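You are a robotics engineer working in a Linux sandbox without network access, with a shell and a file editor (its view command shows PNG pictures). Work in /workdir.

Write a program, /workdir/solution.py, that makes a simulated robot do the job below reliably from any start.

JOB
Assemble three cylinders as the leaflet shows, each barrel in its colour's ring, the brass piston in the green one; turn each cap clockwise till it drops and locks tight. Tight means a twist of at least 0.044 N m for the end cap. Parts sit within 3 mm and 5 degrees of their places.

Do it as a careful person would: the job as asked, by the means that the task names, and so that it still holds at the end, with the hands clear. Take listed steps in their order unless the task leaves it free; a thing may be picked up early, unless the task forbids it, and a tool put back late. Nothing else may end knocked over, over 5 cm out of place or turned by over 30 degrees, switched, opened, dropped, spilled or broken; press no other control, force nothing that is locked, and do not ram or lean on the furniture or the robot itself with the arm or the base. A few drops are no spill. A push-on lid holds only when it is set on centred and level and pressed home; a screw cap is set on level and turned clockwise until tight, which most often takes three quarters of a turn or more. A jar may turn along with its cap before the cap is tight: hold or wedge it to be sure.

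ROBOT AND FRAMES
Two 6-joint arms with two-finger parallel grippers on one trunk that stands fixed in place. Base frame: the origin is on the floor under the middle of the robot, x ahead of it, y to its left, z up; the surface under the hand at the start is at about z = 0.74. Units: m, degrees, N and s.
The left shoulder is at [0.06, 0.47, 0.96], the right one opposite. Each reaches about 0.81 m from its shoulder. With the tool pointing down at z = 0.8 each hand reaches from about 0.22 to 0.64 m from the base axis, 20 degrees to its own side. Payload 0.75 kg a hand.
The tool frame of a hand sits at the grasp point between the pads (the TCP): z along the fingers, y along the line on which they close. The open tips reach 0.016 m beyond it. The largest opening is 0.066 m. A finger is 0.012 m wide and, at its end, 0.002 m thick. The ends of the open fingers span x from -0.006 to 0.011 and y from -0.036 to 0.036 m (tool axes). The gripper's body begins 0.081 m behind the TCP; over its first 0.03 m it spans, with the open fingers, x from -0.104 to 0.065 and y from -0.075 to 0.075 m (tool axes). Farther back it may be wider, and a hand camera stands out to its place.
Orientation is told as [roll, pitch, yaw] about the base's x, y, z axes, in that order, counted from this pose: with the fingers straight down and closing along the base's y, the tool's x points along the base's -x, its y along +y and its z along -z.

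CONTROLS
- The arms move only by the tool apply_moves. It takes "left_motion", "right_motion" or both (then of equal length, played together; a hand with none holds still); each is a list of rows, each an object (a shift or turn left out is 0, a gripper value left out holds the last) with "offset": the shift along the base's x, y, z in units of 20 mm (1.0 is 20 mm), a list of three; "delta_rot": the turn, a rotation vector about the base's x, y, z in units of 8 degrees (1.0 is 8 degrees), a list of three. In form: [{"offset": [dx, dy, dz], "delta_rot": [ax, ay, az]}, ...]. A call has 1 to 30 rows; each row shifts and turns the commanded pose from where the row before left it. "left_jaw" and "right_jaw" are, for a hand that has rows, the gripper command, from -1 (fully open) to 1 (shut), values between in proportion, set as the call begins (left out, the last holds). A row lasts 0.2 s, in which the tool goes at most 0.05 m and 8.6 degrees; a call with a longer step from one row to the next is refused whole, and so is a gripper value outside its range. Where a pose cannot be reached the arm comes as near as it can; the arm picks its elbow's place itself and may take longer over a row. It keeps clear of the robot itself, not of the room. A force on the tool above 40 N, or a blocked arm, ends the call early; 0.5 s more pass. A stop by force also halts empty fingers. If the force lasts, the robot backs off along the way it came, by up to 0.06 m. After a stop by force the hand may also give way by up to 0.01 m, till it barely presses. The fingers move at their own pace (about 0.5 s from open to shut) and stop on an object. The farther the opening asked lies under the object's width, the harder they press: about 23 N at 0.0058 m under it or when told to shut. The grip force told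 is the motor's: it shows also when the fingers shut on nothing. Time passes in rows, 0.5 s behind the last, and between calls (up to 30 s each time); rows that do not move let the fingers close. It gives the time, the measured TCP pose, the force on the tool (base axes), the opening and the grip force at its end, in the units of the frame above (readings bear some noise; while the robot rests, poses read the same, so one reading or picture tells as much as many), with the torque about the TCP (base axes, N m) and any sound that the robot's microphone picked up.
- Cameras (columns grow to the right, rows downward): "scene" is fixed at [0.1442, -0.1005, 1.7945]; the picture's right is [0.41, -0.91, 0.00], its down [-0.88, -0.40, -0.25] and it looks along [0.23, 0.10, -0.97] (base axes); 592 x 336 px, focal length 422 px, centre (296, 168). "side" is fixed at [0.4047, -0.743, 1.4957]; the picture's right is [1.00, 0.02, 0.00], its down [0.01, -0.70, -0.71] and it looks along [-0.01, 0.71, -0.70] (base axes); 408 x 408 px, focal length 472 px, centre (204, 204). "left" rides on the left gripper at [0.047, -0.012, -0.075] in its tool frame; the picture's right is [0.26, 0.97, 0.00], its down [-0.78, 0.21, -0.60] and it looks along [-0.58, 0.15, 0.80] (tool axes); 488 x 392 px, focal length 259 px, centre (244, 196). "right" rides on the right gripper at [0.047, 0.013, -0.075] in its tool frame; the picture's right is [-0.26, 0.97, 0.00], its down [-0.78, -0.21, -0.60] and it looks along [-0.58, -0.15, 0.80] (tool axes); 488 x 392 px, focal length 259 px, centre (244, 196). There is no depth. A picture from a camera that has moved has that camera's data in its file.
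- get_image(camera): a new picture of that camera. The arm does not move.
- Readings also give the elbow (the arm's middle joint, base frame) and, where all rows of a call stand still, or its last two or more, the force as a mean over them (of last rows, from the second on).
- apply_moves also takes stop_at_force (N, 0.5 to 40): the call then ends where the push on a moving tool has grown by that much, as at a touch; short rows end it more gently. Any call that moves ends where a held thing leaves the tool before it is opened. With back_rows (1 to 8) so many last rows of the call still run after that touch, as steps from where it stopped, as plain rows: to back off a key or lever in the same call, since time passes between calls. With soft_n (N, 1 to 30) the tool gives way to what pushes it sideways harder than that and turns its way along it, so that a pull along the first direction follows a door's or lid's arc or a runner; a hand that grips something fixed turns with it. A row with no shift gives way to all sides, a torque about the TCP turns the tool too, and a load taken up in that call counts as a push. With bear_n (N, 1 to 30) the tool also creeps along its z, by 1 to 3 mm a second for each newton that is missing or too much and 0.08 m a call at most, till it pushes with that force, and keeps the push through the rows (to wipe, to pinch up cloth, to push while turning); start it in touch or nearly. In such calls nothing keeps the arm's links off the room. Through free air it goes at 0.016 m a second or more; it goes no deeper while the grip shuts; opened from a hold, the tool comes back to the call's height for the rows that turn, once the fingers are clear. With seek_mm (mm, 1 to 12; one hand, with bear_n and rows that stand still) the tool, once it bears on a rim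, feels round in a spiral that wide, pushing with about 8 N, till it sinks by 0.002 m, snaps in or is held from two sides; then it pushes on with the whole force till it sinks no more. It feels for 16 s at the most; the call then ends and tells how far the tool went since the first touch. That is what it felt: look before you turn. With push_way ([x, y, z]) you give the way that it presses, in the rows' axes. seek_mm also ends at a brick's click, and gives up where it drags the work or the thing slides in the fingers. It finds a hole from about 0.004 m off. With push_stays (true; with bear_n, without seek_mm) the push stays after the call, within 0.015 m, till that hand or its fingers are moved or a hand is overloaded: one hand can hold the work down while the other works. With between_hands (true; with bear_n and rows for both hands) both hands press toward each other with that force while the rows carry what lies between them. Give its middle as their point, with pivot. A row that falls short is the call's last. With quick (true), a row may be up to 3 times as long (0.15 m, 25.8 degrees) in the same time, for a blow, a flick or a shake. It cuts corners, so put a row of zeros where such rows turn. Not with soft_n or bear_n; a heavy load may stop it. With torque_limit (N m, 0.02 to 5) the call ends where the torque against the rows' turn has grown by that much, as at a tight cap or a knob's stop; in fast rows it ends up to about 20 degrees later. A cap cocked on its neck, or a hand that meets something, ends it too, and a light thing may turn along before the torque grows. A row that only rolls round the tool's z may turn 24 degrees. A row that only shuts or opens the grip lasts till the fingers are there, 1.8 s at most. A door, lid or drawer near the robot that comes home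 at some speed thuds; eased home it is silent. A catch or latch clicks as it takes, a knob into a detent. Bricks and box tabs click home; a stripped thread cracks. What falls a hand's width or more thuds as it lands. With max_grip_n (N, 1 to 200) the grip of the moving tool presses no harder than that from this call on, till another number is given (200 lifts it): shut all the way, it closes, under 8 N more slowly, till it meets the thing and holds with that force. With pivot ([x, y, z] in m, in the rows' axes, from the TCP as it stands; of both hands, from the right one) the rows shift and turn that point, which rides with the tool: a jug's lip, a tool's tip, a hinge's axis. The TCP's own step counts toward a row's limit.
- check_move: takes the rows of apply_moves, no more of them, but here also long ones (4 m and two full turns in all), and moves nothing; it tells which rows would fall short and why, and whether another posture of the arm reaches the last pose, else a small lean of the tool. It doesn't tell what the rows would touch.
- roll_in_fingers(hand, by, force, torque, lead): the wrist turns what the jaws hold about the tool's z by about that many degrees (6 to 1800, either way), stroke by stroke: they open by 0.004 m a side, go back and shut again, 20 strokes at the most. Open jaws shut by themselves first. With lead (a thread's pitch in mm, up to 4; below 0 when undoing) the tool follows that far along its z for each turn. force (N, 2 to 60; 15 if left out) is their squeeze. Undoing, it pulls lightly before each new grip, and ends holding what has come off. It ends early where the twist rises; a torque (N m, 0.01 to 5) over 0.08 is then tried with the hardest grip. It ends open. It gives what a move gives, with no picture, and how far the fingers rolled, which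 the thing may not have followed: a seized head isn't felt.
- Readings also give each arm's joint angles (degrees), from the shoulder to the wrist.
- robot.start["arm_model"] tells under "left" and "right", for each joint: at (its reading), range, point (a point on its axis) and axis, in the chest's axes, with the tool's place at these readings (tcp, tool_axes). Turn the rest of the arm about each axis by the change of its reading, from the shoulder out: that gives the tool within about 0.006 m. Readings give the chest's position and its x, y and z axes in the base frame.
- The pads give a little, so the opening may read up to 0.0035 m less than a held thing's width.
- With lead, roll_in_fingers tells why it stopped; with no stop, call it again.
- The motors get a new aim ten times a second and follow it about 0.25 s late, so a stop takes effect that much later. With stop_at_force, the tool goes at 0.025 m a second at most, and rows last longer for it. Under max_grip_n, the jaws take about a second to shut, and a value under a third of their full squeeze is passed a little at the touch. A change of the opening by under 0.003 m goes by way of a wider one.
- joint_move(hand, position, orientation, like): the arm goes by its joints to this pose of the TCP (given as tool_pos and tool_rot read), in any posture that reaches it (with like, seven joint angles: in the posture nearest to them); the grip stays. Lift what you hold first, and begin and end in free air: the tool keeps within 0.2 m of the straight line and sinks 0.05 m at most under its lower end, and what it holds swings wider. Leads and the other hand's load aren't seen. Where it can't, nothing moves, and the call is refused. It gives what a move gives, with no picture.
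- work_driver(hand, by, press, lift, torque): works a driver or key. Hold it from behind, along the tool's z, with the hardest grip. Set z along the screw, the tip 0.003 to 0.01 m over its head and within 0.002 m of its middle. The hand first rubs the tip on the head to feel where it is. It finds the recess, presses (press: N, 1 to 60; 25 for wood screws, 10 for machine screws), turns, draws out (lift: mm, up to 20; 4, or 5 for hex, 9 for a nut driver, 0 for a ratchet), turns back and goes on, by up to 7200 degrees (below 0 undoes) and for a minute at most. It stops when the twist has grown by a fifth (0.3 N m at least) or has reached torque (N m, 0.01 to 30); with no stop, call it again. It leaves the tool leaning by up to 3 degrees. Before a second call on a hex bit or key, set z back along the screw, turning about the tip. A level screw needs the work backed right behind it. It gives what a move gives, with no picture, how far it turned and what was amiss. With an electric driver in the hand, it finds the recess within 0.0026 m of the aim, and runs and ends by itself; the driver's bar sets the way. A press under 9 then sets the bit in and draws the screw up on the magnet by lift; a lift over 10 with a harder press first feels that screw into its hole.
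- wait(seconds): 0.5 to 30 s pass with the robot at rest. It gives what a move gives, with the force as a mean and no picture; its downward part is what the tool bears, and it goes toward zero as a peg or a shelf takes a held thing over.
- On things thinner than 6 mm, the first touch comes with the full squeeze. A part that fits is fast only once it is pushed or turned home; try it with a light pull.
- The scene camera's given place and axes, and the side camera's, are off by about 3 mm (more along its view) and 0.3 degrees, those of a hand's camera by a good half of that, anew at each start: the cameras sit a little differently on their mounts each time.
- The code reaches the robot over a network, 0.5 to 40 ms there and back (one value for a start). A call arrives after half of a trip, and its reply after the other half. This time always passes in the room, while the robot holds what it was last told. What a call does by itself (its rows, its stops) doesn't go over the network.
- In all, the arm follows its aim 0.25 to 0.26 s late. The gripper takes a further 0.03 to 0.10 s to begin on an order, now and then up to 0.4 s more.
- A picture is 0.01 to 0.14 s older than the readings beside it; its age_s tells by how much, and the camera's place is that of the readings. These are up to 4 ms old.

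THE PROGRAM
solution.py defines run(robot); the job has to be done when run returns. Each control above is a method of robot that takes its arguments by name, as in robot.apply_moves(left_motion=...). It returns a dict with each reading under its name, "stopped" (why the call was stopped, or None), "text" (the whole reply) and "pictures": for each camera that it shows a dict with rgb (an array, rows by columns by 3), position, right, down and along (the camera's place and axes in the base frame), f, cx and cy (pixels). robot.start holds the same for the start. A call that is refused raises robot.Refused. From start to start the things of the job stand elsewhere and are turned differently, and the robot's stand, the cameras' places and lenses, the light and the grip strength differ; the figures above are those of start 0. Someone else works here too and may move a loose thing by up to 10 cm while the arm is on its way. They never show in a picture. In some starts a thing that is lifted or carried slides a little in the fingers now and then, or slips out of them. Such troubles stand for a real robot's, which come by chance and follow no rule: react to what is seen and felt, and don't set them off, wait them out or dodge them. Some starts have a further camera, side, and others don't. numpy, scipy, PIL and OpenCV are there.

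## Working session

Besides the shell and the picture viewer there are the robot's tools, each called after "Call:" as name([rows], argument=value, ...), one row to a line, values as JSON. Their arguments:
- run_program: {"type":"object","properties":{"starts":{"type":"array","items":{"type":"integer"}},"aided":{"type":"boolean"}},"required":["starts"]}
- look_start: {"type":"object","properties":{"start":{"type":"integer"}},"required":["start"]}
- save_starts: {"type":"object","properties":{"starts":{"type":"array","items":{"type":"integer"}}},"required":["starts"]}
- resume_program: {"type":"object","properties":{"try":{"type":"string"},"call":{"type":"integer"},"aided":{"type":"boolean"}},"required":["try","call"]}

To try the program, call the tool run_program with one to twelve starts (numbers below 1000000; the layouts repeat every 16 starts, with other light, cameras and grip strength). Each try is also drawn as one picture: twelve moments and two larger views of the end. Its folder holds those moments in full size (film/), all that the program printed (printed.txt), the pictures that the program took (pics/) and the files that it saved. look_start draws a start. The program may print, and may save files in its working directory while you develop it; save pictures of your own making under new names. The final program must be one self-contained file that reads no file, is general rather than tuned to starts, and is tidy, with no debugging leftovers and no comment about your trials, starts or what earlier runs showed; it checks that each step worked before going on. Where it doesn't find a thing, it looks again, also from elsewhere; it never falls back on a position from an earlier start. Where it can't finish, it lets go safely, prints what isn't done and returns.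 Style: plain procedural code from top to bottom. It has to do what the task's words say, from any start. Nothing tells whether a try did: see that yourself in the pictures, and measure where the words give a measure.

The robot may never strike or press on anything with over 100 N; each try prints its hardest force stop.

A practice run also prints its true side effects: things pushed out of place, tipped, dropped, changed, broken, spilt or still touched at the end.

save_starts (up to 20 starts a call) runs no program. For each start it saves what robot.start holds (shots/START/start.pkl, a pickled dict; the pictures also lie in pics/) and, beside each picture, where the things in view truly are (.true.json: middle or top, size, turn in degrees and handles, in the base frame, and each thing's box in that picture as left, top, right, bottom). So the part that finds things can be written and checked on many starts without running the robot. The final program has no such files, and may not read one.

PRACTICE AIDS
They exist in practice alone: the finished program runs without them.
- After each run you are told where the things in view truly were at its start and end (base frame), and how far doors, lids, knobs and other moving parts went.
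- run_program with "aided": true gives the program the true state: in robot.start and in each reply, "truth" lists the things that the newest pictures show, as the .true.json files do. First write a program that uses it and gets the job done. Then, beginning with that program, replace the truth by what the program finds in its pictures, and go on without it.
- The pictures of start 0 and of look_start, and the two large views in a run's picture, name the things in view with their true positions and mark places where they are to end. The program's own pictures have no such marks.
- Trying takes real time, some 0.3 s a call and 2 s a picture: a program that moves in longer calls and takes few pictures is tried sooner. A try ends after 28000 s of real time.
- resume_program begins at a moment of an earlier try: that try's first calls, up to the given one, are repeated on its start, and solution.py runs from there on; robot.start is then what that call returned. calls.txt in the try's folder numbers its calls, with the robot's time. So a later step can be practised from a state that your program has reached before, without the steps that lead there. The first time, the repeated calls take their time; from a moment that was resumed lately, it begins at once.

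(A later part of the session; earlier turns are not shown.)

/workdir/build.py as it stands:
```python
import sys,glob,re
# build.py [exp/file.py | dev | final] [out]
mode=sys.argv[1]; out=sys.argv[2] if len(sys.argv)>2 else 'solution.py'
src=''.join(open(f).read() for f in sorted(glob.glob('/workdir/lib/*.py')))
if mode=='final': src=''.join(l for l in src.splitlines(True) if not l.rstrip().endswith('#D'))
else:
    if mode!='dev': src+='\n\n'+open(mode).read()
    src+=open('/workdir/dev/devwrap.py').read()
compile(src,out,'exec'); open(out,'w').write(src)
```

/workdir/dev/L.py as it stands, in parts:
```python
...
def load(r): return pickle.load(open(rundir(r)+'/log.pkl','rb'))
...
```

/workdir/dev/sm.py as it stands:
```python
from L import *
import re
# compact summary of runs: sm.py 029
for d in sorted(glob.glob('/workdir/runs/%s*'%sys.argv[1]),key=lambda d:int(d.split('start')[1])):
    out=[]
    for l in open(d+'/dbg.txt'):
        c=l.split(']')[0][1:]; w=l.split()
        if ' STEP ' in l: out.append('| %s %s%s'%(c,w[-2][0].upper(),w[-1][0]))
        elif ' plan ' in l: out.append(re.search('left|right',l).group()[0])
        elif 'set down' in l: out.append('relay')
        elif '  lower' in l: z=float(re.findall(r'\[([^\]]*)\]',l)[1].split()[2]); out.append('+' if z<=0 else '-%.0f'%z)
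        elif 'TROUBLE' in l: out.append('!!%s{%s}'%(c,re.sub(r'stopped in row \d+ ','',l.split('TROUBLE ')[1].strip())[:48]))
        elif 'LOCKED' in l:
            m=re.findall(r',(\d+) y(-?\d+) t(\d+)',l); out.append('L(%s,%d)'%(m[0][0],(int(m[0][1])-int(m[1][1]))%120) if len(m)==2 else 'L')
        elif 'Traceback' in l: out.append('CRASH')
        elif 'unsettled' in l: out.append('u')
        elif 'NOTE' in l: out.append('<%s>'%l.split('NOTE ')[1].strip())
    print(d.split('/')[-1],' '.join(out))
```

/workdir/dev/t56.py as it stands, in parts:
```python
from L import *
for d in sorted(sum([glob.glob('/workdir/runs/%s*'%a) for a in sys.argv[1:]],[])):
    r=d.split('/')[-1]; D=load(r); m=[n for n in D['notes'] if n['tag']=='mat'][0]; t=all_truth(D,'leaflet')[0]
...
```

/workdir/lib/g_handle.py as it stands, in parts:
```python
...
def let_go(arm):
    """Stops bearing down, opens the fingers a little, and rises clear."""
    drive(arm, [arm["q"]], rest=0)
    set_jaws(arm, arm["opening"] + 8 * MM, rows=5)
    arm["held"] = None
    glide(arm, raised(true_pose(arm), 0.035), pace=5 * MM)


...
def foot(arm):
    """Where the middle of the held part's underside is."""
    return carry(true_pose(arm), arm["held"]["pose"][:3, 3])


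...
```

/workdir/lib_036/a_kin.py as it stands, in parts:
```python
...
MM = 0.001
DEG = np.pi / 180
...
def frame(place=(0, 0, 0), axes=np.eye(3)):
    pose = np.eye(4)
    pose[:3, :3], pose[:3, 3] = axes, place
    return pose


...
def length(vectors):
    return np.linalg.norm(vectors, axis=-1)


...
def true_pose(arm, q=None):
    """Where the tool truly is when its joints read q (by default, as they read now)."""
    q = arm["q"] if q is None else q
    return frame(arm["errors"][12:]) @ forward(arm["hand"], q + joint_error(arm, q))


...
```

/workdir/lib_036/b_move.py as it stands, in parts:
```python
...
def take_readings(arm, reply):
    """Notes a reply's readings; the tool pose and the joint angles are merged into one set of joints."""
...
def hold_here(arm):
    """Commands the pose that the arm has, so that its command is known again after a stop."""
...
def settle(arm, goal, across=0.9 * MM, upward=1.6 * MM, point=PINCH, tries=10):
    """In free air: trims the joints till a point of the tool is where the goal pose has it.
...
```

View /workdir/v/a.png

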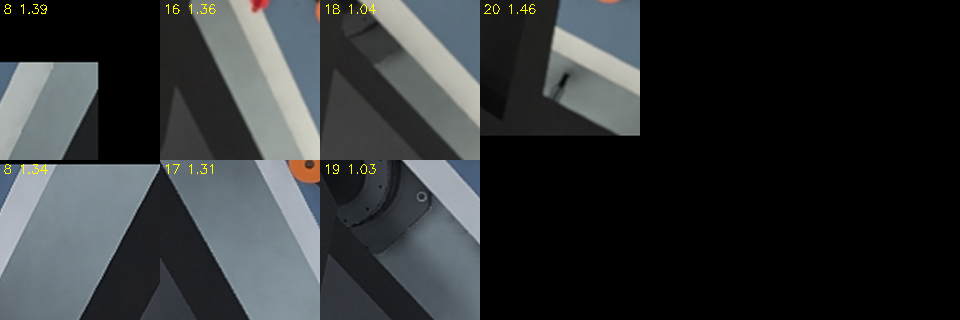

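```bash
cd /workdir; cat > exp/r.py <<'EOF'
def run(robot):
    arm = {"robot": robot, "hand": "right", "errors": np.zeros(15), "side": np.zeros(6), "wiggle": 1.2 * DEG, "held": None, "shunned": [], "elbow slack": 0.0}
    take_readings(arm, robot.start)
    hold_here(arm)
    let_go(arm)
    r = robot.get_image(camera="right")
    print([(t["name"], t["centre"], t["tilt"]) for t in r["truth"] if "spring" in t["name"]])
EOF
python3 build.py exp/r.py; sed -n '376,379p' runs/037_start38/calls.txt | cut -c1-150
```

```text
376 476.9 s apply_moves
377 477.6 s apply_moves
378 479.4 s apply_moves
379 479.4 s get_image
```

Call:
resume_program(try="037_start38", call=377, aided=true)

```text
start 38: the program ran to its end; ended at 483 s after 5 calls; force stops 0; side effects: none; picture: runs/038_start38/film.png
truly, at the start (base frame, m): wide-bore barrel middle [0.586, -0.059, 0.752], turned 178.0 degrees; large piston middle [0.525, -0.108, 0.751], turned 75.0 degrees; coil spring middle [0.41, 0.045, 0.748], turned 141.0 degrees; narrow-bore barrel middle [0.308, -0.073, 0.752], turned -87.0 degrees; small piston middle [0.387, -0.298, 0.751], turned 52.0 degrees; coil spring middle [0.418, -0.175, 0.748], turned 9.0 degrees; wide-bore barrel middle [0.351, 0.045, 0.752], turned -71.0 degrees; large piston middle [0.723, -0.351, 0.751], turned -25.0 degrees; coil spring middle [0.419, -0.212, 0.748], turned 40.0 degrees; end cap middle [0.324, -0.173, 0.764], turned -101.0 degrees; end cap middle [0.313, -0.23, 0.764], turned -66.0 degrees; end cap middle [0.302, -0.287, 0.764], turned -31.0 degrees; cap stand middle [0.313, -0.23, 0.752], turned -101.0 degrees; small parts tray middle [0.52, -0.325, 0.744], turned -90.0 degrees; red tape gun middle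 [0.459, 0.419, 0.769], turned 10.0 degrees
truly, at the end (base frame, m): wide-bore barrel middle [0.47, -0.001, 0.766], turned -162.0 degrees; large piston middle [0.47, -0.001, 0.767], turned 81.0 degrees; coil spring middle [0.47, -0.08, 0.769], turned 121.0 degrees; narrow-bore barrel middle [0.47, -0.08, 0.766], turned 163.0 degrees; small piston middle [0.47, -0.08, 0.767], turned 6.0 degrees; wide-bore barrel middle [0.47, -0.161, 0.766], turned -90.0 degrees; large piston middle [0.47, -0.161, 0.767], turned 19.0 degrees; coil spring middle [0.469, -0.002, 0.769], turned 171.0 degrees; end cap middle [0.324, -0.173, 0.764], turned -101.0 degrees; end cap middle [0.313, -0.23, 0.764], turned -66.0 degrees; end cap middle [0.302, -0.287, 0.764], turned -31.0 degrees; cap stand middle [0.313, -0.23, 0.752], turned -101.0 degrees; small parts tray middle [0.52, -0.325, 0.744], turned -90.0 degrees; red tape gun middle [0.459, 0.419, 0.769], turned 10.0 degrees; leaflet middle [0.769, -0.033, 0.873], turned -77.0 degrees; brown carton back bottom flap middle [0.359, 0.685, 0.751], turned to 0.0 degrees (shut 90.0, open 0.0)
truly, parts that move: brown carton back bottom flap turns from 90 (shut) to 0 (open) degrees: 0 at the start, 0 to 0 on the way, 0 at the end; brown carton back top flap turns from 90 (shut) to 0 (open) degrees: 0 at the start, 0 to 0 on the way, 0 at the end
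[('coil spring', [0.47, -0.08, 0.769], 0), ('coil spring', [0.469, -0.002, 0.769], 0)]
calls 5 real 3 cpu 0
```

Call:
resume_program(try="037_start41", call=371, aided=true)

```text
start 41: the program ran to its end; ended at 489 s after 5 calls; force stops 0; side effects: none; picture: runs/039_start41/film.png
truly, at the start (base frame, m): wide-bore barrel middle [0.598, 0.338, 0.752], turned -121.0 degrees; large piston middle [0.293, -0.039, 0.751], turned -56.0 degrees; coil spring middle [0.392, -0.13, 0.748], turned 160.0 degrees; narrow-bore barrel middle [0.36, -0.017, 0.752], turned -38.0 degrees; small piston middle [0.566, -0.073, 0.751], turned -62.0 degrees; coil spring middle [0.54, -0.029, 0.748], turned -175.0 degrees; wide-bore barrel middle [0.381, 0.094, 0.752], turned -7.0 degrees; large piston middle [0.449, -0.17, 0.754], turned -148.0 degrees; coil spring middle [0.59, -0.147, 0.748], turned 107.0 degrees; end cap middle [0.364, -0.19, 0.764], turned -114.0 degrees; end cap middle [0.341, -0.243, 0.764], turned -79.0 degrees; end cap middle [0.318, -0.297, 0.764], turned -44.0 degrees; cap stand middle [0.341, -0.243, 0.752], turned -114.0 degrees; small parts tray middle [0.52, -0.275, 0.744], turned -90.0 degrees; leaflet middle [0.731, -0.134, 0.873], turned -95.0 degrees
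truly, at the end (base frame, m): wide-bore barrel middle [0.47, 0.05, 0.766], turned -137.0 degrees; large piston middle [0.469, 0.05, 0.767], turned -58.0 degrees; coil spring middle [0.47, -0.031, 0.769], turned -114.0 degrees; narrow-bore barrel middle [0.47, -0.03, 0.766], turned -48.0 degrees; small piston middle [0.47, -0.031, 0.767], turned -55.0 degrees; coil spring middle [0.54, -0.029, 0.748], turned -175.0 degrees; wide-bore barrel middle [0.47, -0.11, 0.766], turned -35.0 degrees; large piston middle [0.47, -0.11, 0.767], turned -124.0 degrees; end cap middle [0.364, -0.19, 0.764], turned -114.0 degrees; end cap middle [0.341, -0.243, 0.764], turned -79.0 degrees; end cap middle [0.318, -0.297, 0.764], turned -44.0 degrees; cap stand middle [0.341, -0.243, 0.752], turned -114.0 degrees; small parts tray middle [0.52, -0.275, 0.744], turned -90.0 degrees; leaflet middle [0.731, -0.134, 0.873], turned -95.0 degrees; red tape gun middle [0.459, 0.469, 0.769], turned 10.0 degrees; brown carton right bottom flap middle [0.363, 0.7, 0.744], turned to -0.0 degrees (shut 90.0, open 0.0)
truly, parts that move: brown carton right bottom flap turns from 90 (shut) to 0 (open) degrees: -0 at the start, -0 to -0 on the way, -0 at the end
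[('coil spring', [0.47, -0.031, 0.769], 0), ('coil spring', [0.54, -0.029, 0.748], 0)]
calls 5 real 3 cpu 1
```

```bash
cd /workdir/dev; cat > t58.py <<'EOF'
from L import *
import re
out=[]
for d in sorted(sum([glob.glob('/workdir/runs/%s*'%a) for a in sys.argv[1:]],[])):
    r=d.split('/')[-1]; D=load(r); jig=[n for n in D['notes'] if n['tag']=='mat'][0]['jig'][:2,3]
    c=np.array([round((jig[0]-.02)/.05)*.05+.02,round((jig[1]-.02)/.05)*.05+.02])
    for dy in (.08,-.08):
        ring=c+(0,dy); tr=[]
        for i,l in enumerate(D['log']):
            if isinstance(l[2],str): continue
            for t in l[2].get('truth',[]):
                if t['name']=='coil spring' and length(t['centre'][:2]-ring)<.006 and t['centre'][2]<.783: tr.append((i,np.array(t['centre'])))
        if not tr: continue
        k=[j for j,x in enumerate(tr) if x[1][2]<.771]
        if not k or k[0]==0: continue
        f=lambda x:tuple(int(v) for v in np.round((x[1][:2]-ring)*1000))
        out.append('%s>%s>%s'%(f(tr[k[0]-1]),f(tr[k[0]]),f(tr[-1])))
print(' '.join(o.replace(' ','') for o in out)); print(t)
EOF
python3 t58.py 033 034 037
```

```text
(-1,-1)>(-1,-1)>(0,0) (1,-2)>(0,-2)>(-2,0) (0,1)>(-2,2)>(0,3) (-1,-1)>(-1,-1)>(0,1) (0,1)>(1,2)>(0,-2) (0,1)>(0,1)>(0,-2) (1,0)>(1,0)>(-1,-1) (1,-1)>(-1,-1)>(0,2) (-2,-2)>(0,-1)>(-1,0) (-1,0)>(0,0)>(1,0) (-1,0)>(-2,0)>(1,2) (-2,-1)>(-2,-1)>(0,3) (1,0)>(0,-1)>(0,0) (-1,-1)>(-1,-1)>(0,1) (0,0)>(0,0)>(2,0) (-1,-1)>(1,2)>(-2,0) (-1,-1)>(0,1)>(-1,2) (0,0)>(1,0)>(1,0) (-2,1)>(1,-2)>(-1,1) (-2,0)>(-2,-1)>(1,2) (-1,-1)>(-1,0)>(0,0) (0,0)>(-1,-1)>(-1,1) (0,0)>(0,0)>(0,0) (-1,0)>(0,-1)>(0,2) (-3,1)>(0,-1)>(0,2) (-1,-2)>(-1,-1)>(0,-1) (-1,-1)>(0,-1)>(-1,0) (-1,-3)>(-1,-3)>(-1,-1) (0,0)>(0,0)>(1,-1) (0,0)>(-1,-1)>(0,1) (0,0)>(1,1)>(0,0) (1,0)>(0,-1)>(0,0) (0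,1)>(-1,2)>(2,0) (-1,0)>(-2,-1)>(0,2) (-1,-4)>(0,0)>(0,-1) (0,0)>(0,1)>(1,0) (0,2)>(0,2)>(1,-1) (-2,-1)>(0,1)>(0,-2) (-1,-1)>(-1,-1)>(-2,0) (-2,1)>(-3,0)>(2,1) (-2,0)>(-3,1)>(2,0) (-1,-1)>(0,0)>(2,2) (0,0)>(0,0)>(-1,0) (1,2)>(1,1)>(0,-1) (0,-1)>(0,-1)>(-2,0) (1,-2)>(-2,0)>(1,1) (-1,-1)>(-2,0)>(1,2) (-2,-2)>(0,1)>(1,1) (0,-1)>(1,-1)>(1,-1) (-2,-2)>(-2,-2)>(-2,-1)
{'name': 'black plug', 'centre': [0.555, -0.401, 0.746], 'size': [0.013, 0.013, 0.059], 'yaw': -90.0, 'tilt': 90, 'foot_top_z': [0.74, 0.753]}
```

```bash
cd /workdir; dev/e <<'EOF'
sub('g','''        if miss[2] < -0.6 * depth or (sort == "cap" and np.all(abs(miss) < (1.5, 1.5, 3))):
            return let_go(arm)
''','''        if miss[2] < -0.6 * depth or (sort == "cap" and np.all(abs(miss) < (1.5, 1.5, 3))):
            if sort == "spring":
                centred = frame((mouth[:3, 3] - foot(arm)) * (1, 1, 0)) @ true_pose(arm)
                settle(arm, centred, across=0.8 * MM, upward=3 * MM, tries=4)
            return let_go(arm)
''')
EOF
sed -n '/^def insert/,/^def mouth_pose/p' lib/g_handle.py; python3 build.py dev
```

```text
def insert(world, arm, ring, seat):
    """Brings the held part into its ring or barrel, and lets it go there.

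    A canted part lands with its low edge inside the mouth, and that edge leads it in. A cap is only set on.
    """
    sort = sort_of(arm["held"]["kind"])
    cant, depth = ENTRIES[sort]
    turn = np.r_[0, 0, 0, cant * DEG * outward(arm, seat[:3, 3])[:, 1]]
    mouth = easiest(world, arm, [nudged(seat, turn), nudged(seat, -turn)], YAWS[::12 if sort == "cap" else 1])
    travel(world, arm, holding_pose(arm, mouth, 0.022))
    mouth = sight_mouth(world, arm, ring, mouth, 0.02)
    for attempt in range(4):
        mouth = sight_mouth(world, arm, ring, mouth, 9 * MM)
        sway = 2.5 * MM * mouth[:3, 2] * (1, 1, 0)
        target = frame(0.2 * MM * attempt * rot_z(2.4 * attempt)[:, 0] - 2 * sway) @ mouth
        settle(arm, holding_pose(arm, target, 8 * MM), upward=3 * MM, point=arm["held"]["pose"][:3, 3])
        lower(arm, target[:3, 3], depth * MM, sway, patience=12 * (sort != "cap"))
        miss = (foot(arm) - target[:3, 3]) / MM
        if miss[2] < -0.6 * depth or (sort == "cap" and np.all(abs(miss) < (1.5, 1.5, 3))):
            if sort == "spring":
                centred = frame((mouth[:3, 3] - foot(arm)) * (1, 1, 0)) @ true_pose(arm)
                settle(arm, centred, across=0.8 * MM, upward=3 * MM, tries=4)
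            return let_go(arm)
    glide(arm, holding_pose(arm, mouth, 0.02), pace=4 * MM)
    raise RuntimeError(f"the {sort} does not go in")


def mouth_pose(world, kind, ring):
```

Call:
run_program(starts=[44,45,46,47,48,49,50,51,52,53,54,55], aided=true)

```text
start 44: the program ran to its end; ended at 911 s after 705 calls; force stops 0; side effects: none; picture: runs/040_start44/film.png
truly, at the start (base frame, m): wide-bore barrel middle [0.269, 0.268, 0.752], turned 118.0 degrees; large piston middle [0.25, -0.283, 0.751], turned -1.0 degrees; coil spring middle [0.326, -0.094, 0.748], turned -52.0 degrees; narrow-bore barrel middle [0.285, 0.102, 0.752], turned 163.0 degrees; small piston middle [0.544, -0.081, 0.751], turned -173.0 degrees; coil spring middle [0.235, -0.108, 0.748], turned 166.0 degrees; wide-bore barrel middle [0.512, -0.026, 0.752], turned 76.0 degrees; large piston middle [0.498, -0.14, 0.751], turned -143.0 degrees; coil spring middle [0.319, -0.138, 0.748], turned -176.0 degrees; end cap middle [0.334, -0.205, 0.764], turned -84.0 degrees; end cap middle [0.34, -0.262, 0.764], turned -49.0 degrees; end cap middle [0.346, -0.32, 0.764], turned -14.0 degrees; red tape gun middle [0.409, 0.469, 0.769], turned 10.0 degrees; cap stand middle [0.34, -0.262, 0.752], turned -84.0 degrees; small parts tray middle [0.47, -0.275, 0.744], turned -90.0 degrees
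truly, at the end (base frame, m): wide-bore barrel middle [0.42, 0.05, 0.766], turned 61.0 degrees; large piston middle [0.42, 0.051, 0.767], turned 116.0 degrees; coil spring middle [0.42, -0.03, 0.769], turned 176.0 degrees; narrow-bore barrel middle [0.42, -0.03, 0.766], turned 168.0 degrees; small piston middle [0.42, -0.03, 0.767], turned 72.0 degrees; wide-bore barrel middle [0.42, -0.11, 0.766], turned -40.0 degrees; large piston middle [0.42, -0.11, 0.767], turned 98.0 degrees; coil spring middle [0.42, 0.051, 0.769], turned -79.0 degrees; end cap middle [0.42, 0.05, 0.779], turned -177.0 degrees; end cap middle [0.42, -0.11, 0.779], turned -159.0 degrees; end cap middle [0.42, -0.03, 0.779], turned 42.0 degrees; red tape gun middle [0.409, 0.469, 0.769], turned 10.0 degrees; black lead middle [0.328, -0.525, 0.743]; black plug middle [0.455, -0.501, 0.746], turned -90.0 degrees; black plug middle [0.455, -0.549, 0.746], turned -90.0 degrees; cap stand middle [0.34, -0.262, 0.752], turned -84.0 degrees
truly, parts that move: brown carton right top flap turns from 90 (shut) to 0 (open) degrees: -0 at the start, -0 to -0 on the way, -0 at the end; brown carton back wall turns from 90 (shut) to 0 (open) degrees: 178 at the start, 178 to 178 on the way, 178 at the end; brown carton right wall turns from 90 (shut) to 0 (open) degrees: 2 at the start, 2 to 2 on the way, 2 at the end; brown carton back bottom flap turns from 90 (shut) to 0 (open) degrees: 0 at the start, 0 to 0 on the way, 0 at the end
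calls 705 real 546 cpu 54

start 45: the program ran to its end; ended at 923 s after 701 calls; force stops 0; side effects: none; picture: runs/040_start45/film.png
truly, at the start (base frame, m): wide-bore barrel middle [0.36, 0.049, 0.752], turned 174.0 degrees; large piston middle [0.419, -0.09, 0.751], turned -153.0 degrees; coil spring middle [0.334, -0.228, 0.748], turned 120.0 degrees; narrow-bore barrel middle [0.556, 0.323, 0.752], turned 10.0 degrees; small piston middle [0.573, -0.01, 0.751], turned 113.0 degrees; coil spring middle [0.698, -0.237, 0.748], turned 75.0 degrees; wide-bore barrel middle [0.332, -0.114, 0.752], turned -168.0 degrees; large piston middle [0.545, -0.055, 0.751], turned 132.0 degrees; coil spring middle [0.607, -0.07, 0.748], turned -156.0 degrees; end cap middle [0.4, -0.221, 0.764], turned -93.0 degrees; end cap middle [0.398, -0.279, 0.764], turned -58.0 degrees; end cap middle [0.395, -0.337, 0.764], turned -23.0 degrees; cap stand middle [0.398, -0.279, 0.752], turned -93.0 degrees; small parts tray middle [0.52, -0.275, 0.744], turned -90.0 degrees
truly, at the end (base frame, m): wide-bore barrel middle [0.47, 0.05, 0.766], turned 108.0 degrees; large piston middle [0.469, -0.11, 0.767], turned 69.0 degrees; coil spring middle [0.469, 0.049, 0.769], turned 163.0 degrees; narrow-bore barrel middle [0.47, -0.03, 0.766], turned -36.0 degrees; small piston middle [0.47, -0.03, 0.767], turned 13.0 degrees; coil spring middle [0.471, -0.03, 0.769], turned 27.0 degrees; wide-bore barrel middle [0.47, -0.11, 0.766], turned 117.0 degrees; large piston middle [0.47, 0.051, 0.767], turned 10.0 degrees; coil spring middle [0.469, -0.11, 0.769], turned 88.0 degrees; end cap middle [0.47, -0.11, 0.779], turned 121.0 degrees; end cap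 middle [0.47, 0.05, 0.779], turned -135.0 degrees; end cap middle [0.47, -0.03, 0.779], turned -33.0 degrees; red tape gun middle [0.459, 0.469, 0.769], turned 10.0 degrees; black lead middle [0.378, -0.525, 0.743]; cap stand middle [0.397, -0.279, 0.752], turned -93.0 degrees; black plug middle [0.505, -0.501, 0.746], turned -90.0 degrees
truly, parts that move: brown carton right wall turns from 90 (shut) to 0 (open) degrees: 2 at the start, 2 to 2 on the way, 2 at the end; brown carton back bottom flap turns from 90 (shut) to 0 (open) degrees: 0 at the start, 0 to 0 on the way, 0 at the end; brown carton right bottom flap turns from 90 (shut) to 0 (open) degrees: -0 at the start, -0 to -0 on the way, -0 at the end
calls 701 real 539 cpu 52

start 46: the program ran to its end; ended at 936 s after 678 calls; force stops 0; side effects: none; picture: runs/040_start46/film.png
truly, at the start (base frame, m): wide-bore barrel middle [0.477, 0.202, 0.752], turned 64.0 degrees; large piston middle [0.28, 0.051, 0.751], turned 146.0 degrees; coil spring middle [0.303, -0.291, 0.748], turned 162.0 degrees; narrow-bore barrel middle [0.491, 0.126, 0.752], turned -34.0 degrees; small piston middle [0.604, -0.254, 0.751], turned -156.0 degrees; coil spring middle [0.284, -0.002, 0.748], turned -43.0 degrees; wide-bore barrel middle [0.345, 0.023, 0.752], turned 33.0 degrees; large piston middle [0.471, -0.067, 0.751], turned 82.0 degrees; coil spring middle [0.581, -0.315, 0.748], turned -4.0 degrees; end cap middle [0.362, -0.127, 0.764], turned -121.0 degrees; end cap middle [0.332, -0.177, 0.764], turned -86.0 degrees; end cap middle [0.303, -0.227, 0.764], turned -51.0 degrees; cap stand middle [0.332, -0.177, 0.752], turned -121.0 degrees; small parts tray middle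 [0.47, -0.225, 0.744], turned -90.0 degrees; leaflet middle [0.667, -0.011, 0.873], turned -94.0 degrees
truly, at the end (base frame, m): wide-bore barrel middle [0.42, 0.1, 0.766], turned -98.0 degrees; large piston middle [0.421, 0.1, 0.767], turned 21.0 degrees; coil spring middle [0.42, 0.02, 0.769], turned -80.0 degrees; narrow-bore barrel middle [0.42, 0.02, 0.766], turned 179.0 degrees; small piston middle [0.42, 0.02, 0.767], turned 114.0 degrees; wide-bore barrel middle [0.42, -0.06, 0.766], turned -122.0 degrees; large piston middle [0.42, -0.06, 0.767], turned -46.0 degrees; coil spring middle [0.42, -0.06, 0.769], turned -99.0 degrees; end cap middle [0.42, 0.1, 0.779], turned 25.0 degrees; end cap middle [0.42, 0.02, 0.779], turned -55.0 degrees; end cap middle [0.42, -0.06, 0.779], turned 117.0 degrees; red tape gun middle [0.409, 0.519, 0.769], turned 10.0 degrees; black lead middle [0.328, -0.475, 0.743]; black plug middle [0.455, -0.451, 0.746], turned -90.0 degrees; black plug middle [0.455, -0.499, 0.746], turned -90.0 degrees; blue plug middle [0.455, -0.601, 0.746], turned -90.0 degrees
calls 678 real 551 cpu 57

start 47: the program ran to its end; ended at 936 s after 684 calls; force stops 0; side effects: none; picture: runs/040_start47/film.png
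truly, at the start (base frame, m): wide-bore barrel middle [0.571, 0.069, 0.752], turned -6.0 degrees; large piston middle [0.38, -0.105, 0.751], turned 11.0 degrees; coil spring middle [0.571, -0.153, 0.748], turned -126.0 degrees; narrow-bore barrel middle [0.41, -0.166, 0.752], turned -135.0 degrees; small piston middle [0.612, -0.396, 0.751], turned -16.0 degrees; coil spring middle [0.352, -0.037, 0.748], turned 47.0 degrees; wide-bore barrel middle [0.416, 0.126, 0.752], turned 161.0 degrees; large piston middle [0.394, 0.027, 0.751], turned -177.0 degrees; end cap middle [0.403, -0.28, 0.764], turned -88.0 degrees; end cap middle [0.405, -0.338, 0.764], turned -53.0 degrees; end cap middle [0.407, -0.396, 0.764], turned -18.0 degrees; cap stand middle [0.405, -0.338, 0.752], turned -88.0 degrees; small parts tray middle [0.52, -0.325, 0.744], turned -90.0 degrees; black lead middle [0.378, -0.575, 0.743]; black plug middle [0.505, -0.551, 0.746], turned -90.0 degrees
truly, at the end (base frame, m): wide-bore barrel middle [0.47, 0.0, 0.766], turned -139.0 degrees; large piston middle [0.469, 0.0, 0.767], turned 160.0 degrees; narrow-bore barrel middle [0.47, -0.08, 0.766], turned 15.0 degrees; small piston middle [0.47, -0.08, 0.767], turned -104.0 degrees; coil spring middle [0.47, -0.158, 0.769], turned -86.0 degrees; wide-bore barrel middle [0.47, -0.16, 0.766], turned 92.0 degrees; large piston middle [0.47, -0.159, 0.767], turned 21.0 degrees; coil spring middle [0.468, 0.0, 0.769], turned 159.0 degrees; end cap middle [0.47, 0.0, 0.779], turned -22.0 degrees; end cap middle [0.47, -0.16, 0.779], turned -148.0 degrees; end cap middle [0.47, -0.08, 0.779], turned 141.0 degrees; red tape gun middle [0.459, 0.419, 0.769], turned 10.0 degrees; cap stand middle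 [0.405, -0.339, 0.752], turned -88.0 degrees; black lead middle [0.378, -0.575, 0.743]; black plug middle [0.505, -0.551, 0.746], turned -90.0 degrees; small parts tray middle [0.52, -0.325, 0.744], turned -90.0 degrees
truly, parts that move: brown carton right bottom flap turns from 90 (shut) to 0 (open) degrees: -0 at the start, -0 to -0 on the way, -0 at the end; brown carton right wall turns from 90 (shut) to 0 (open) degrees: 2 at the start, 2 to 2 on the way, 2 at the end; brown carton back bottom flap turns from 90 (shut) to 0 (open) degrees: 0 at the start, 0 to 0 on the way, 0 at the end; brown carton back wall turns from 90 (shut) to 0 (open) degrees: 178 at the start, 178 to 178 on the way, 178 at the end
calls 684 real 534 cpu 56

start 48: the program ran to its end; ended at 1013 s after 799 calls; force stops 0; side effects: none; picture: runs/040_start48/film.png
truly, at the start (base frame, m): wide-bore barrel middle [0.414, 0.263, 0.752], turned 66.0 degrees; large piston middle [0.331, -0.089, 0.751], turned -131.0 degrees; coil spring middle [0.522, -0.215, 0.748], turned 28.0 degrees; narrow-bore barrel middle [0.373, 0.155, 0.752], turned 6.0 degrees; small piston middle [0.389, -0.115, 0.751], turned -68.0 degrees; coil spring middle [0.65, -0.359, 0.748], turned 99.0 degrees; wide-bore barrel middle [0.388, 0.06, 0.752], turned 67.0 degrees; large piston middle [0.544, -0.128, 0.751], turned 85.0 degrees; coil spring middle [0.563, -0.186, 0.748], turned -47.0 degrees; end cap middle [0.398, -0.223, 0.764], turned -102.0 degrees; end cap middle [0.386, -0.28, 0.764], turned -67.0 degrees; end cap middle [0.374, -0.337, 0.764], turned -32.0 degrees; cap stand middle [0.386, -0.28, 0.752], turned -102.0 degrees; red tape gun middle [0.459,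 0.419, 0.769], turned 10.0 degrees; small parts tray middle [0.52, -0.325, 0.744], turned -90.0 degrees; leaflet middle [0.735, -0.088, 0.873], turned -92.0 degrees
truly, at the end (base frame, m): wide-bore barrel middle [0.47, 0.0, 0.766], turned 139.0 degrees; large piston middle [0.471, 0.0, 0.767], turned 77.0 degrees; coil spring middle [0.469, -0.08, 0.769], turned -94.0 degrees; narrow-bore barrel middle [0.469, -0.08, 0.766], turned -9.0 degrees; small piston middle [0.469, -0.08, 0.767], turned 101.0 degrees; coil spring middle [0.469, -0.162, 0.769], turned -20.0 degrees; wide-bore barrel middle [0.47, -0.16, 0.766], turned -93.0 degrees; large piston middle [0.469, -0.16, 0.767], turned 44.0 degrees; coil spring middle [0.472, 0.0, 0.769], turned -65.0 degrees; end cap middle [0.469, -0.08, 0.779], turned -128.0 degrees; end cap middle [0.47, 0.0, 0.779], turned 13.0 degrees; end cap middle [0.47, -0.16, 0.779], turned 146.0 degrees; red tape gun middle [0.459, 0.419, 0.769], turned 10.0 degrees; black lead middle [0.378, -0.575, 0.743]; cap stand middle [0.385, -0.28, 0.752], turned -101.0 degrees; black plug middle [0.505, -0.551, 0.746], turned -90.0 degrees
truly, parts that move: brown carton right bottom flap turns from 90 (shut) to 0 (open) degrees: -0 at the start, -0 to -0 on the way, -0 at the end; brown carton right wall turns from 90 (shut) to 0 (open) degrees: 2 at the start, 2 to 2 on the way, 2 at the end; brown carton back bottom flap turns from 90 (shut) to 0 (open) degrees: 0 at the start, 0 to 0 on the way, 0 at the end
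calls 799 real 575 cpu 55

start 49: the program ran to its end; ended at 1114 s after 825 calls; force stops 0; side effects: none; picture: runs/040_start49/film.png
truly, at the start (base frame, m): wide-bore barrel middle [0.451, -0.089, 0.752], turned -165.0 degrees; large piston middle [0.382, -0.148, 0.751], turned 88.0 degrees; coil spring middle [0.585, 0.034, 0.748], turned -6.0 degrees; narrow-bore barrel middle [0.381, 0.039, 0.752], turned -120.0 degrees; small piston middle [0.734, -0.235, 0.751], turned 76.0 degrees; coil spring middle [0.5, -0.217, 0.75], turned -150.0 degrees; wide-bore barrel middle [0.42, 0.206, 0.752], turned 21.0 degrees; large piston middle [0.439, 0.032, 0.751], turned 10.0 degrees; coil spring middle [0.363, -0.275, 0.748], turned -123.0 degrees; end cap middle [0.433, -0.232, 0.764], turned -91.0 degrees; end cap middle [0.432, -0.29, 0.764], turned -56.0 degrees; end cap middle [0.432, -0.348, 0.764], turned -21.0 degrees; cap stand middle [0.432, -0.29, 0.752], turned -91.0 degrees; red tape gun middle [0.509, 0.419, 0.769], turned 10.0 degrees
truly, at the end (base frame, m): wide-bore barrel middle [0.52, 0.0, 0.766], turned 175.0 degrees; large piston middle [0.521, -0.16, 0.767], turned -110.0 degrees; narrow-bore barrel middle [0.519, -0.08, 0.766], turned 92.0 degrees; small piston middle [0.519, -0.08, 0.767], turned -152.0 degrees; coil spring middle [0.519, -0.08, 0.769], turned 78.0 degrees; wide-bore barrel middle [0.52, -0.16, 0.766], turned 81.0 degrees; large piston middle [0.519, 0.001, 0.767], turned -68.0 degrees; coil spring middle [0.519, 0.0, 0.769], turned 19.0 degrees; end cap middle [0.52, -0.16, 0.779], turned 79.0 degrees; end cap middle [0.52, 0.0, 0.779], turned 42.0 degrees; end cap middle [0.519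, -0.08, 0.779], turned -27.0 degrees; red tape gun middle [0.509, 0.419, 0.769], turned 10.0 degrees; cap stand middle [0.432, -0.29, 0.752], turned -91.0 degrees; black lead middle [0.428, -0.575, 0.743]; black plug middle [0.555, -0.551, 0.746], turned -90.0 degrees; small parts tray middle [0.57, -0.325, 0.744], turned -90.0 degrees
truly, parts that move: brown carton right bottom flap turns from 90 (shut) to 0 (open) degrees: -0 at the start, -0 to -0 on the way, -0 at the end; brown carton back bottom flap turns from 90 (shut) to 0 (open) degrees: 0 at the start, 0 to 0 on the way, 0 at the end; brown carton right wall turns from 90 (shut) to 0 (open) degrees: 2 at the start, 2 to 2 on the way, 2 at the end
calls 825 real 614 cpu 59

start 50: the program ran to its end; ended at 1048 s after 762 calls; force stops 0; side effects: none; picture: runs/040_start50/film.png
truly, at the start (base frame, m): wide-bore barrel middle [0.375, 0.156, 0.752], turned 2.0 degrees; large piston middle [0.595, -0.12, 0.751], turned -62.0 degrees; coil spring middle [0.59, -0.005, 0.748], turned 91.0 degrees; narrow-bore barrel middle [0.383, -0.021, 0.752], turned 120.0 degrees; small piston middle [0.563, -0.043, 0.751], turned 163.0 degrees; coil spring middle [0.645, -0.236, 0.748], turned 140.0 degrees; wide-bore barrel middle [0.536, 0.131, 0.752], turned 111.0 degrees; large piston middle [0.591, 0.092, 0.751], turned -151.0 degrees; coil spring middle [0.325, -0.093, 0.748], turned 35.0 degrees; end cap middle [0.43, -0.177, 0.764], turned -96.0 degrees; end cap middle [0.424, -0.235, 0.764], turned -61.0 degrees; end cap middle [0.419, -0.293, 0.764], turned -26.0 degrees; cap stand middle [0.424, -0.235, 0.752], turned -96.0 degrees; small parts tray middle [0.52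, -0.225, 0.744], turned -90.0 degrees; red tape gun middle [0.459, 0.519, 0.769], turned 10.0 degrees; leaflet middle [0.766, 0.086, 0.873], turned -82.0 degrees
truly, at the end (base frame, m): wide-bore barrel middle [0.47, 0.1, 0.766], turned -43.0 degrees; large piston middle [0.469, -0.06, 0.767], turned -177.0 degrees; coil spring middle [0.468, -0.061, 0.769], turned -15.0 degrees; narrow-bore barrel middle [0.471, 0.02, 0.766], turned 24.0 degrees; small piston middle [0.47, 0.02, 0.767], turned 93.0 degrees; coil spring middle [0.47, 0.02, 0.769], turned 68.0 degrees; wide-bore barrel middle [0.469, -0.06, 0.766], turned -79.0 degrees; large piston middle [0.47, 0.1, 0.767], turned 59.0 degrees; coil spring middle [0.469, 0.098, 0.769], turned -85.0 degrees; end cap middle [0.47, 0.1, 0.779], turned -168.0 degrees; end cap middle [0.471, 0.02, 0.779], turned 22.0 degrees; end cap middle [0.469, -0.06, 0.779], turned 48.0 degrees; black lead middle [0.378, -0.475, 0.743]; red tape gun middle [0.459, 0.519, 0.769], turned 10.0 degrees; black plug middle [0.505, -0.451, 0.746], turned -90.0 degrees; black plug middle [0.505, -0.499, 0.746], turned -90.0 degrees
truly, parts that move: brown carton right wall turns from 90 (shut) to 0 (open) degrees: 2 at the start, 2 to 2 on the way, 2 at the end
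calls 762 real 582 cpu 55

start 51: the program ran to its end; ended at 1027 s after 742 calls; force stops 0; side effects: none; picture: runs/040_start51/film.png
truly, at the start (base frame, m): wide-bore barrel middle [0.271, 0.23, 0.752], turned -122.0 degrees; large piston middle [0.285, -0.163, 0.751], turned 89.0 degrees; narrow-bore barrel middle [0.358, 0.161, 0.752], turned -130.0 degrees; small piston middle [0.653, -0.324, 0.751], turned -165.0 degrees; coil spring middle [0.469, -0.134, 0.748], turned 21.0 degrees; wide-bore barrel middle [0.512, -0.033, 0.752], turned 161.0 degrees; large piston middle [0.234, -0.198, 0.751], turned 130.0 degrees; coil spring middle [0.504, -0.228, 0.748], turned 5.0 degrees; end cap middle [0.315, -0.223, 0.764], turned -76.0 degrees; end cap middle [0.329, -0.279, 0.764], turned -41.0 degrees; end cap middle [0.342, -0.335, 0.764], turned -6.0 degrees; cap stand middle [0.329, -0.279, 0.752], turned -76.0 degrees; small parts tray middle [0.47, -0.325, 0.744], turned -90.0 degrees; leaflet middle [0.706, -0.033, 0.873], turned -92.0 degrees; red tape gun middle [0.409, 0.419, 0.769], turned 10.0 degrees
truly, at the end (base frame, m): wide-bore barrel middle [0.42, 0.0, 0.766], turned 2.0 degrees; large piston middle [0.42, 0.001, 0.767], turned 43.0 degrees; coil spring middle [0.419, -0.08, 0.769], turned 101.0 degrees; narrow-bore barrel middle [0.419, -0.08, 0.766], turned -75.0 degrees; coil spring middle [0.419, -0.159, 0.769], turned 116.0 degrees; wide-bore barrel middle [0.42, -0.16, 0.766], turned -148.0 degrees; large piston middle [0.42, -0.16, 0.767], turned -122.0 degrees; end cap middle [0.42, 0.0, 0.779], turned -125.0 degrees; end cap middle [0.42, -0.16, 0.779], turned -134.0 degrees; end cap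 middle [0.419, -0.08, 0.779], turned 167.0 degrees; red tape gun middle [0.409, 0.419, 0.769], turned 10.0 degrees; black plug middle [0.455, -0.551, 0.746], turned -90.0 degrees; black lead middle [0.328, -0.575, 0.743]; small parts tray middle [0.47, -0.325, 0.744], turned -90.0 degrees; cap stand middle [0.327, -0.28, 0.752], turned -76.0 degrees; black plug middle [0.455, -0.599, 0.746], turned -90.0 degrees
truly, parts that move: brown carton right wall turns from 90 (shut) to 0 (open) degrees: 2 at the start, 2 to 2 on the way, 2 at the end; brown carton right top flap turns from 90 (shut) to 0 (open) degrees: -0 at the start, -0 to -0 on the way, -0 at the end; brown carton right bottom flap turns from 90 (shut) to 0 (open) degrees: -0 at the start, -0 to -0 on the way, -0 at the end; brown carton back wall turns from 90 (shut) to 0 (open) degrees: 178 at the start, 178 to 178 on the way, 178 at the end
calls 742 real 615 cpu 56

start 52: the program ran to its end; ended at 964 s after 704 calls; force stops 0; side effects: none; picture: runs/040_start52/film.png
truly, at the start (base frame, m): wide-bore barrel middle [0.533, -0.058, 0.752], turned 108.0 degrees; large piston middle [0.415, 0.05, 0.751], turned 60.0 degrees; coil spring middle [0.514, -0.135, 0.748], turned -40.0 degrees; narrow-bore barrel middle [0.38, 0.294, 0.752], turned -123.0 degrees; small piston middle [0.336, -0.002, 0.751], turned 100.0 degrees; coil spring middle [0.594, -0.172, 0.75], turned 30.0 degrees; wide-bore barrel middle [0.387, 0.206, 0.752], turned -31.0 degrees; large piston middle [0.419, -0.099, 0.751], turned 39.0 degrees; coil spring middle [0.293, -0.125, 0.748], turned -6.0 degrees; end cap middle [0.388, -0.167, 0.764], turned -76.0 degrees; end cap middle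 [0.403, -0.223, 0.764], turned -41.0 degrees; end cap middle [0.417, -0.279, 0.764], turned -6.0 degrees; cap stand middle [0.403, -0.223, 0.752], turned -76.0 degrees; small parts tray middle [0.528, -0.239, 0.744], turned -95.0 degrees; red tape gun middle [0.459, 0.519, 0.769], turned 10.0 degrees; black lead middle [0.378, -0.475, 0.743]
truly, at the end (base frame, m): wide-bore barrel middle [0.471, 0.1, 0.766], turned 15.0 degrees; large piston middle [0.471, 0.1, 0.767], turned -80.0 degrees; coil spring middle [0.468, -0.06, 0.769], turned -159.0 degrees; narrow-bore barrel middle [0.47, 0.02, 0.766], turned -135.0 degrees; small piston middle [0.47, 0.019, 0.767], turned -9.0 degrees; wide-bore barrel middle [0.47, -0.06, 0.766], turned -45.0 degrees; large piston middle [0.47, -0.06, 0.767], turned -92.0 degrees; coil spring middle [0.471, 0.099, 0.769], turned -106.0 degrees; end cap middle [0.471, 0.1, 0.779], turned 18.0 degrees; end cap middle [0.47, 0.02, 0.779], turned 108.0 degrees; end cap middle [0.47, -0.06, 0.779], turned 79.0 degrees; black lead middle [0.378, -0.475, 0.743]; red tape gun middle [0.459, 0.519, 0.769], turned 10.0 degrees; black plug middle [0.505, -0.451, 0.746], turned -90.0 degrees; black plug middle [0.505, -0.499, 0.746], turned -90.0 degrees; blue lead middle [0.378, -0.625, 0.743]
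truly, parts that move: brown carton right wall turns from 90 (shut) to 0 (open) degrees: 2 at the start, 2 to 2 on the way, 2 at the end; brown carton right bottom flap turns from 90 (shut) to 0 (open) degrees: -0 at the start, -0 to -0 on the way, -0 at the end; brown carton back bottom flap turns from 90 (shut) to 0 (open) degrees: 0 at the start, 0 to 0 on the way, 0 at the end
calls 704 real 558 cpu 54

start 53: the program ran to its end; ended at 930 s after 679 calls; force stops 0; side effects: none; picture: runs/040_start53/film.png
truly, at the start (base frame, m): wide-bore barrel middle [0.343, 0.224, 0.752], turned -179.0 degrees; large piston middle [0.312, 0.042, 0.751], turned -76.0 degrees; narrow-bore barrel middle [0.268, -0.063, 0.752], turned 143.0 degrees; small piston middle [0.349, -0.025, 0.751], turned 125.0 degrees; coil spring middle [0.247, -0.256, 0.748], turned 125.0 degrees; wide-bore barrel middle [0.288, 0.156, 0.752], turned 125.0 degrees; large piston middle [0.467, 0.199, 0.751], turned -134.0 degrees; coil spring middle [0.296, -0.28, 0.748], turned -106.0 degrees; end cap middle [0.377, -0.173, 0.764], turned -101.0 degrees; end cap middle [0.366, -0.23, 0.764], turned -66.0 degrees; end cap middle [0.355, -0.287, 0.764], turned -31.0 degrees; cap stand middle [0.366, -0.23, 0.752], turned -101.0 degrees; small parts tray middle [0.47, -0.225, 0.744], turned -90.0 degrees
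truly, at the end (base frame, m): wide-bore barrel middle [0.42, 0.1, 0.766], turned 96.0 degrees; large piston middle [0.42, -0.06, 0.767], turned 144.0 degrees; narrow-bore barrel middle [0.42, 0.02, 0.766], turned 132.0 degrees; small piston middle [0.42, 0.02, 0.767], turned 9.0 degrees; coil spring middle [0.419, 0.02, 0.769], turned -119.0 degrees; wide-bore barrel middle [0.42, -0.06, 0.766], turned 137.0 degrees; large piston middle [0.42, 0.101, 0.767], turned 61.0 degrees; coil spring middle [0.42, -0.059, 0.769], turned 74.0 degrees; end cap middle [0.42, 0.1, 0.779], turned -146.0 degrees; end cap middle [0.42, -0.06, 0.779], turned 135.0 degrees; end cap middle [0.42, 0.02, 0.779], turned 12.0 degrees; red tape gun middle [0.409, 0.519, 0.769], turned 10.0 degrees; black lead middle [0.328, -0.475, 0.743]; black plug middle [0.455, -0.451, 0.746], turned -90.0 degrees; black plug middle [0.455, -0.499, 0.746], turned -90.0 degrees; blue plug middle [0.455, -0.601, 0.746], turned -90.0 degrees
truly, parts that move: brown carton right wall turns from 90 (shut) to 0 (open) degrees: 2 at the start, 2 to 2 on the way, 2 at the end; brown carton right bottom flap turns from 90 (shut) to 0 (open) degrees: -0 at the start, -0 to -0 on the way, -0 at the end
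calls 679 real 543 cpu 55

start 54: the program ran to its end; ended at 907 s after 665 calls; force stops 0; side effects: none; picture: runs/040_start54/film.png
truly, at the start (base frame, m): wide-bore barrel middle [0.586, -0.059, 0.752], turned 178.0 degrees; large piston middle [0.525, -0.108, 0.751], turned 75.0 degrees; coil spring middle [0.41, 0.045, 0.748], turned 141.0 degrees; narrow-bore barrel middle [0.308, -0.073, 0.752], turned -87.0 degrees; small piston middle [0.387, -0.298, 0.751], turned 52.0 degrees; coil spring middle [0.418, -0.175, 0.748], turned 9.0 degrees; wide-bore barrel middle [0.351, 0.045, 0.752], turned -71.0 degrees; large piston middle [0.723, -0.351, 0.751], turned -25.0 degrees; coil spring middle [0.419, -0.212, 0.748], turned 40.0 degrees; end cap middle [0.324, -0.173, 0.764], turned -101.0 degrees; end cap middle [0.313, -0.23, 0.764], turned -66.0 degrees; end cap middle [0.302, -0.287, 0.764], turned -31.0 degrees; cap stand middle [0.313, -0.23, 0.752], turned -101.0 degrees; small parts tray middle [0.52, -0.325, 0.744], turned -90.0 degrees
truly, at the end (base frame, m): wide-bore barrel middle [0.47, 0.0, 0.766], turned 83.0 degrees; large piston middle [0.469, 0.0, 0.767], turned -23.0 degrees; narrow-bore barrel middle [0.47, -0.08, 0.766], turned 32.0 degrees; small piston middle [0.47, -0.079, 0.767], turned -128.0 degrees; wide-bore barrel middle [0.47, -0.16, 0.766], turned 139.0 degrees; large piston middle [0.47, -0.16, 0.767], turned -124.0 degrees; end cap middle [0.47, -0.08, 0.779], turned 31.0 degrees; end cap middle [0.47, -0.16, 0.779], turned 137.0 degrees; end cap middle [0.47, 0.0, 0.779], turned -23.0 degrees; red tape gun middle [0.459, 0.419, 0.769], turned 10.0 degrees; black lead middle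 [0.378, -0.575, 0.743]; black plug middle [0.505, -0.551, 0.746], turned -90.0 degrees; small parts tray middle [0.52, -0.325, 0.744], turned -90.0 degrees; black plug middle [0.505, -0.599, 0.746], turned -90.0 degrees; cap stand middle [0.311, -0.231, 0.752], turned -101.0 degrees; brown carton back bottom flap middle [0.359, 0.685, 0.751], turned to 0.0 degrees (shut 90.0, open 0.0)
truly, parts that move: brown carton right wall turns from 90 (shut) to 0 (open) degrees: 2 at the start, 2 to 2 on the way, 2 at the end; brown carton back bottom flap turns from 90 (shut) to 0 (open) degrees: 0 at the start, 0 to 0 on the way, 0 at the end; brown carton right bottom flap turns from 90 (shut) to 0 (open) degrees: -0 at the start, -0 to -0 on the way, -0 at the end; brown carton back wall turns from 90 (shut) to 0 (open) degrees: 178 at the start, 178 to 178 on the way, 178 at the end
calls 665 real 525 cpu 55

start 55: the program ran to its end; ended at 853 s after 636 calls; force stops 0; side effects: none; picture: runs/040_start55/film.png
truly, at the start (base frame, m): wide-bore barrel middle [0.445, 0.066, 0.752], turned 87.0 degrees; large piston middle [0.193, -0.32, 0.751], turned -65.0 degrees; narrow-bore barrel middle [0.305, -0.033, 0.752], turned 53.0 degrees; small piston middle [0.42, -0.236, 0.751], turned 70.0 degrees; coil spring middle [0.473, -0.068, 0.748], turned -165.0 degrees; wide-bore barrel middle [0.306, 0.093, 0.752], turned 38.0 degrees; large piston middle [0.26, -0.227, 0.751], turned -28.0 degrees; coil spring middle [0.558, -0.381, 0.748], turned 85.0 degrees; end cap middle [0.271, -0.33, 0.764], turned -93.0 degrees; end cap middle [0.268, -0.388, 0.764], turned -58.0 degrees; end cap middle [0.265, -0.446, 0.764], turned -23.0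 degrees; small parts tray middle [0.42, -0.375, 0.744], turned -90.0 degrees; cap stand middle [0.268, -0.388, 0.752], turned -93.0 degrees; leaflet middle [0.649, -0.101, 0.873], turned -107.0 degrees; black plug middle [0.405, -0.601, 0.746], turned -90.0 degrees; red tape gun middle [0.359, 0.369, 0.769], turned 10.0 degrees
truly, at the end (base frame, m): wide-bore barrel middle [0.37, -0.05, 0.766], turned -48.0 degrees; large piston middle [0.37, -0.209, 0.767], turned -155.0 degrees; narrow-bore barrel middle [0.37, -0.13, 0.766], turned -83.0 degrees; small piston middle [0.37, -0.13, 0.767], turned -44.0 degrees; coil spring middle [0.37, -0.13, 0.769], turned 54.0 degrees; wide-bore barrel middle [0.37, -0.21, 0.766], turned -86.0 degrees; large piston middle [0.37, -0.05, 0.767], turned -91.0 degrees; end cap middle [0.37, -0.05, 0.779], turned -167.0 degrees; end cap middle [0.37, -0.13, 0.779], turned 153.0 degrees; end cap middle [0.37, -0.21, 0.779], turned -84.0 degrees; red tape gun middle [0.359, 0.369, 0.769], turned 10.0 degrees; small parts tray middle [0.42, -0.375, 0.744], turned -90.0 degrees; cap stand middle [0.268, -0.388, 0.752], turned -93.0 degrees; black plug middle [0.405, -0.601, 0.746], turned -90.0 degrees; brown carton right wall middle [0.345, 0.6, 0.744], turned to 2.0 degrees (shut 90.0, open 0.0); brown carton back wall middle [0.345, 0.635, 0.751], turned to 178.0 degrees (shut 90.0, open 0.0)
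truly, parts that move: brown carton right wall turns from 90 (shut) to 0 (open) degrees: 2 at the start, 2 to 2 on the way, 2 at the end; brown carton right top flap turns from 90 (shut) to 0 (open) degrees: -0 at the start, -0 to -0 on the way, -0 at the end; brown carton back wall turns from 90 (shut) to 0 (open) degrees: 178 at the start, 178 to 178 on the way, 178 at the end; brown carton right bottom flap turns from 90 (shut) to 0 (open) degrees: -0 at the start, -0 to -0 on the way, -0 at the end; brown carton back top flap turns from 90 (shut) to 0 (open) degrees: 0 at the start, 0 to 0 on the way, 0 at the end; brown carton back bottom flap turns from 90 (shut) to 0 (open) degrees: 0 at the start, 0 to 0 on the way, 0 at the end
calls 636 real 526 cpu 55
```

```bash
cd /workdir/dev && python3 sm.py 040 | sed -E 's/\| [0-9]+ [BPS][ygw] [lr] (u )?\+ (u )?//g'; cp -r ../lib ../lib_040; cd ..; python3 build.py final solution_040.py; grep -h SOUND runs/04*/dbg.txt runs/037*/dbg.txt | cut -d' ' -f2- | sort | uniq -c
```

```text
040_start44 | 246 Pw r -9 -8 + | 445 Cy r -2 u L(779,2) | 542 Cg r -2 L(779,114) | 625 Cw r -0 L(779,1)
040_start45 | 413 Cy r -2 <n39> L(779,117) | 506 Cg r -1 u L(779,3) | 599 Cw r u -2 <n39> L(779,4)
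040_start46 | 394 Cy l -3 u <n39> L(779,3) | 503 Cg r -2 L(779,6) | 587 Cw r -1 L(779,119)
040_start47 | 388 Cy r -1 L(779,117) | 484 Cg r -3 <n39> L(779,6) | 587 Cw r -3 <n39> L(779,0)
040_start48 | 243 Pw r -7 -10 -8 -7 !!369{the piston does not go in} relay -4 | 545 Cy r -2 L(779,114) | 634 Cg r -2 L(779,1) | 715 Cw r -2 L(779,119)
040_start49 | 109 Bw l relay -8 | 234 Pg r relay -5 | 302 Pw r -9 + | 406 Sg r -2 | 462 Sw l relay -8 | 528 Cy r -0 u <n39> L(779,107) | 649 Cg r -2 L(779,1) | 739 Cw r -3 L(779,118)
040_start50 | 402 Cy r -3 <n38> L(779,115) | 512 Cg r -3 <n38> <n39> <n39> !!591{(right hand): the held thing left the tool; the } L(779,118) | 655 Cw r -3 <n39> L(779,7)
040_start51 u u <n17> u u <n17> <n0> | 477 Cy r -1 L(779,113) | 560 Cg r -3 <n39> L(779,2) | 658 Cw r -2 L(779,14)
040_start52 | 413 Cy r -2 <n39> L(779,3) | 516 Cg r -0 u L(779,3) | 611 Cw r -1 L(779,4)
040_start53 | 391 Cy r -2 L(779,118) | 480 Cg r -2 L(779,0) | 574 Cw r -2 <n39> L(779,118)
040_start54 | 40 By r !!43{the yellow barrel is not where it was} | 406 Cy r -2 L(779,14) | 489 Cg r -1 L(779,119) | 578 Cw r -2 L(779,118)
040_start55 | 213 Pw r -3 + | 348 Sw r !!351{the spring is not where it was} | 391 Cy r -1 L(779,1) | 470 Cg r -2 L(779,116) | 551 Cw r -1 L(779,2)
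```

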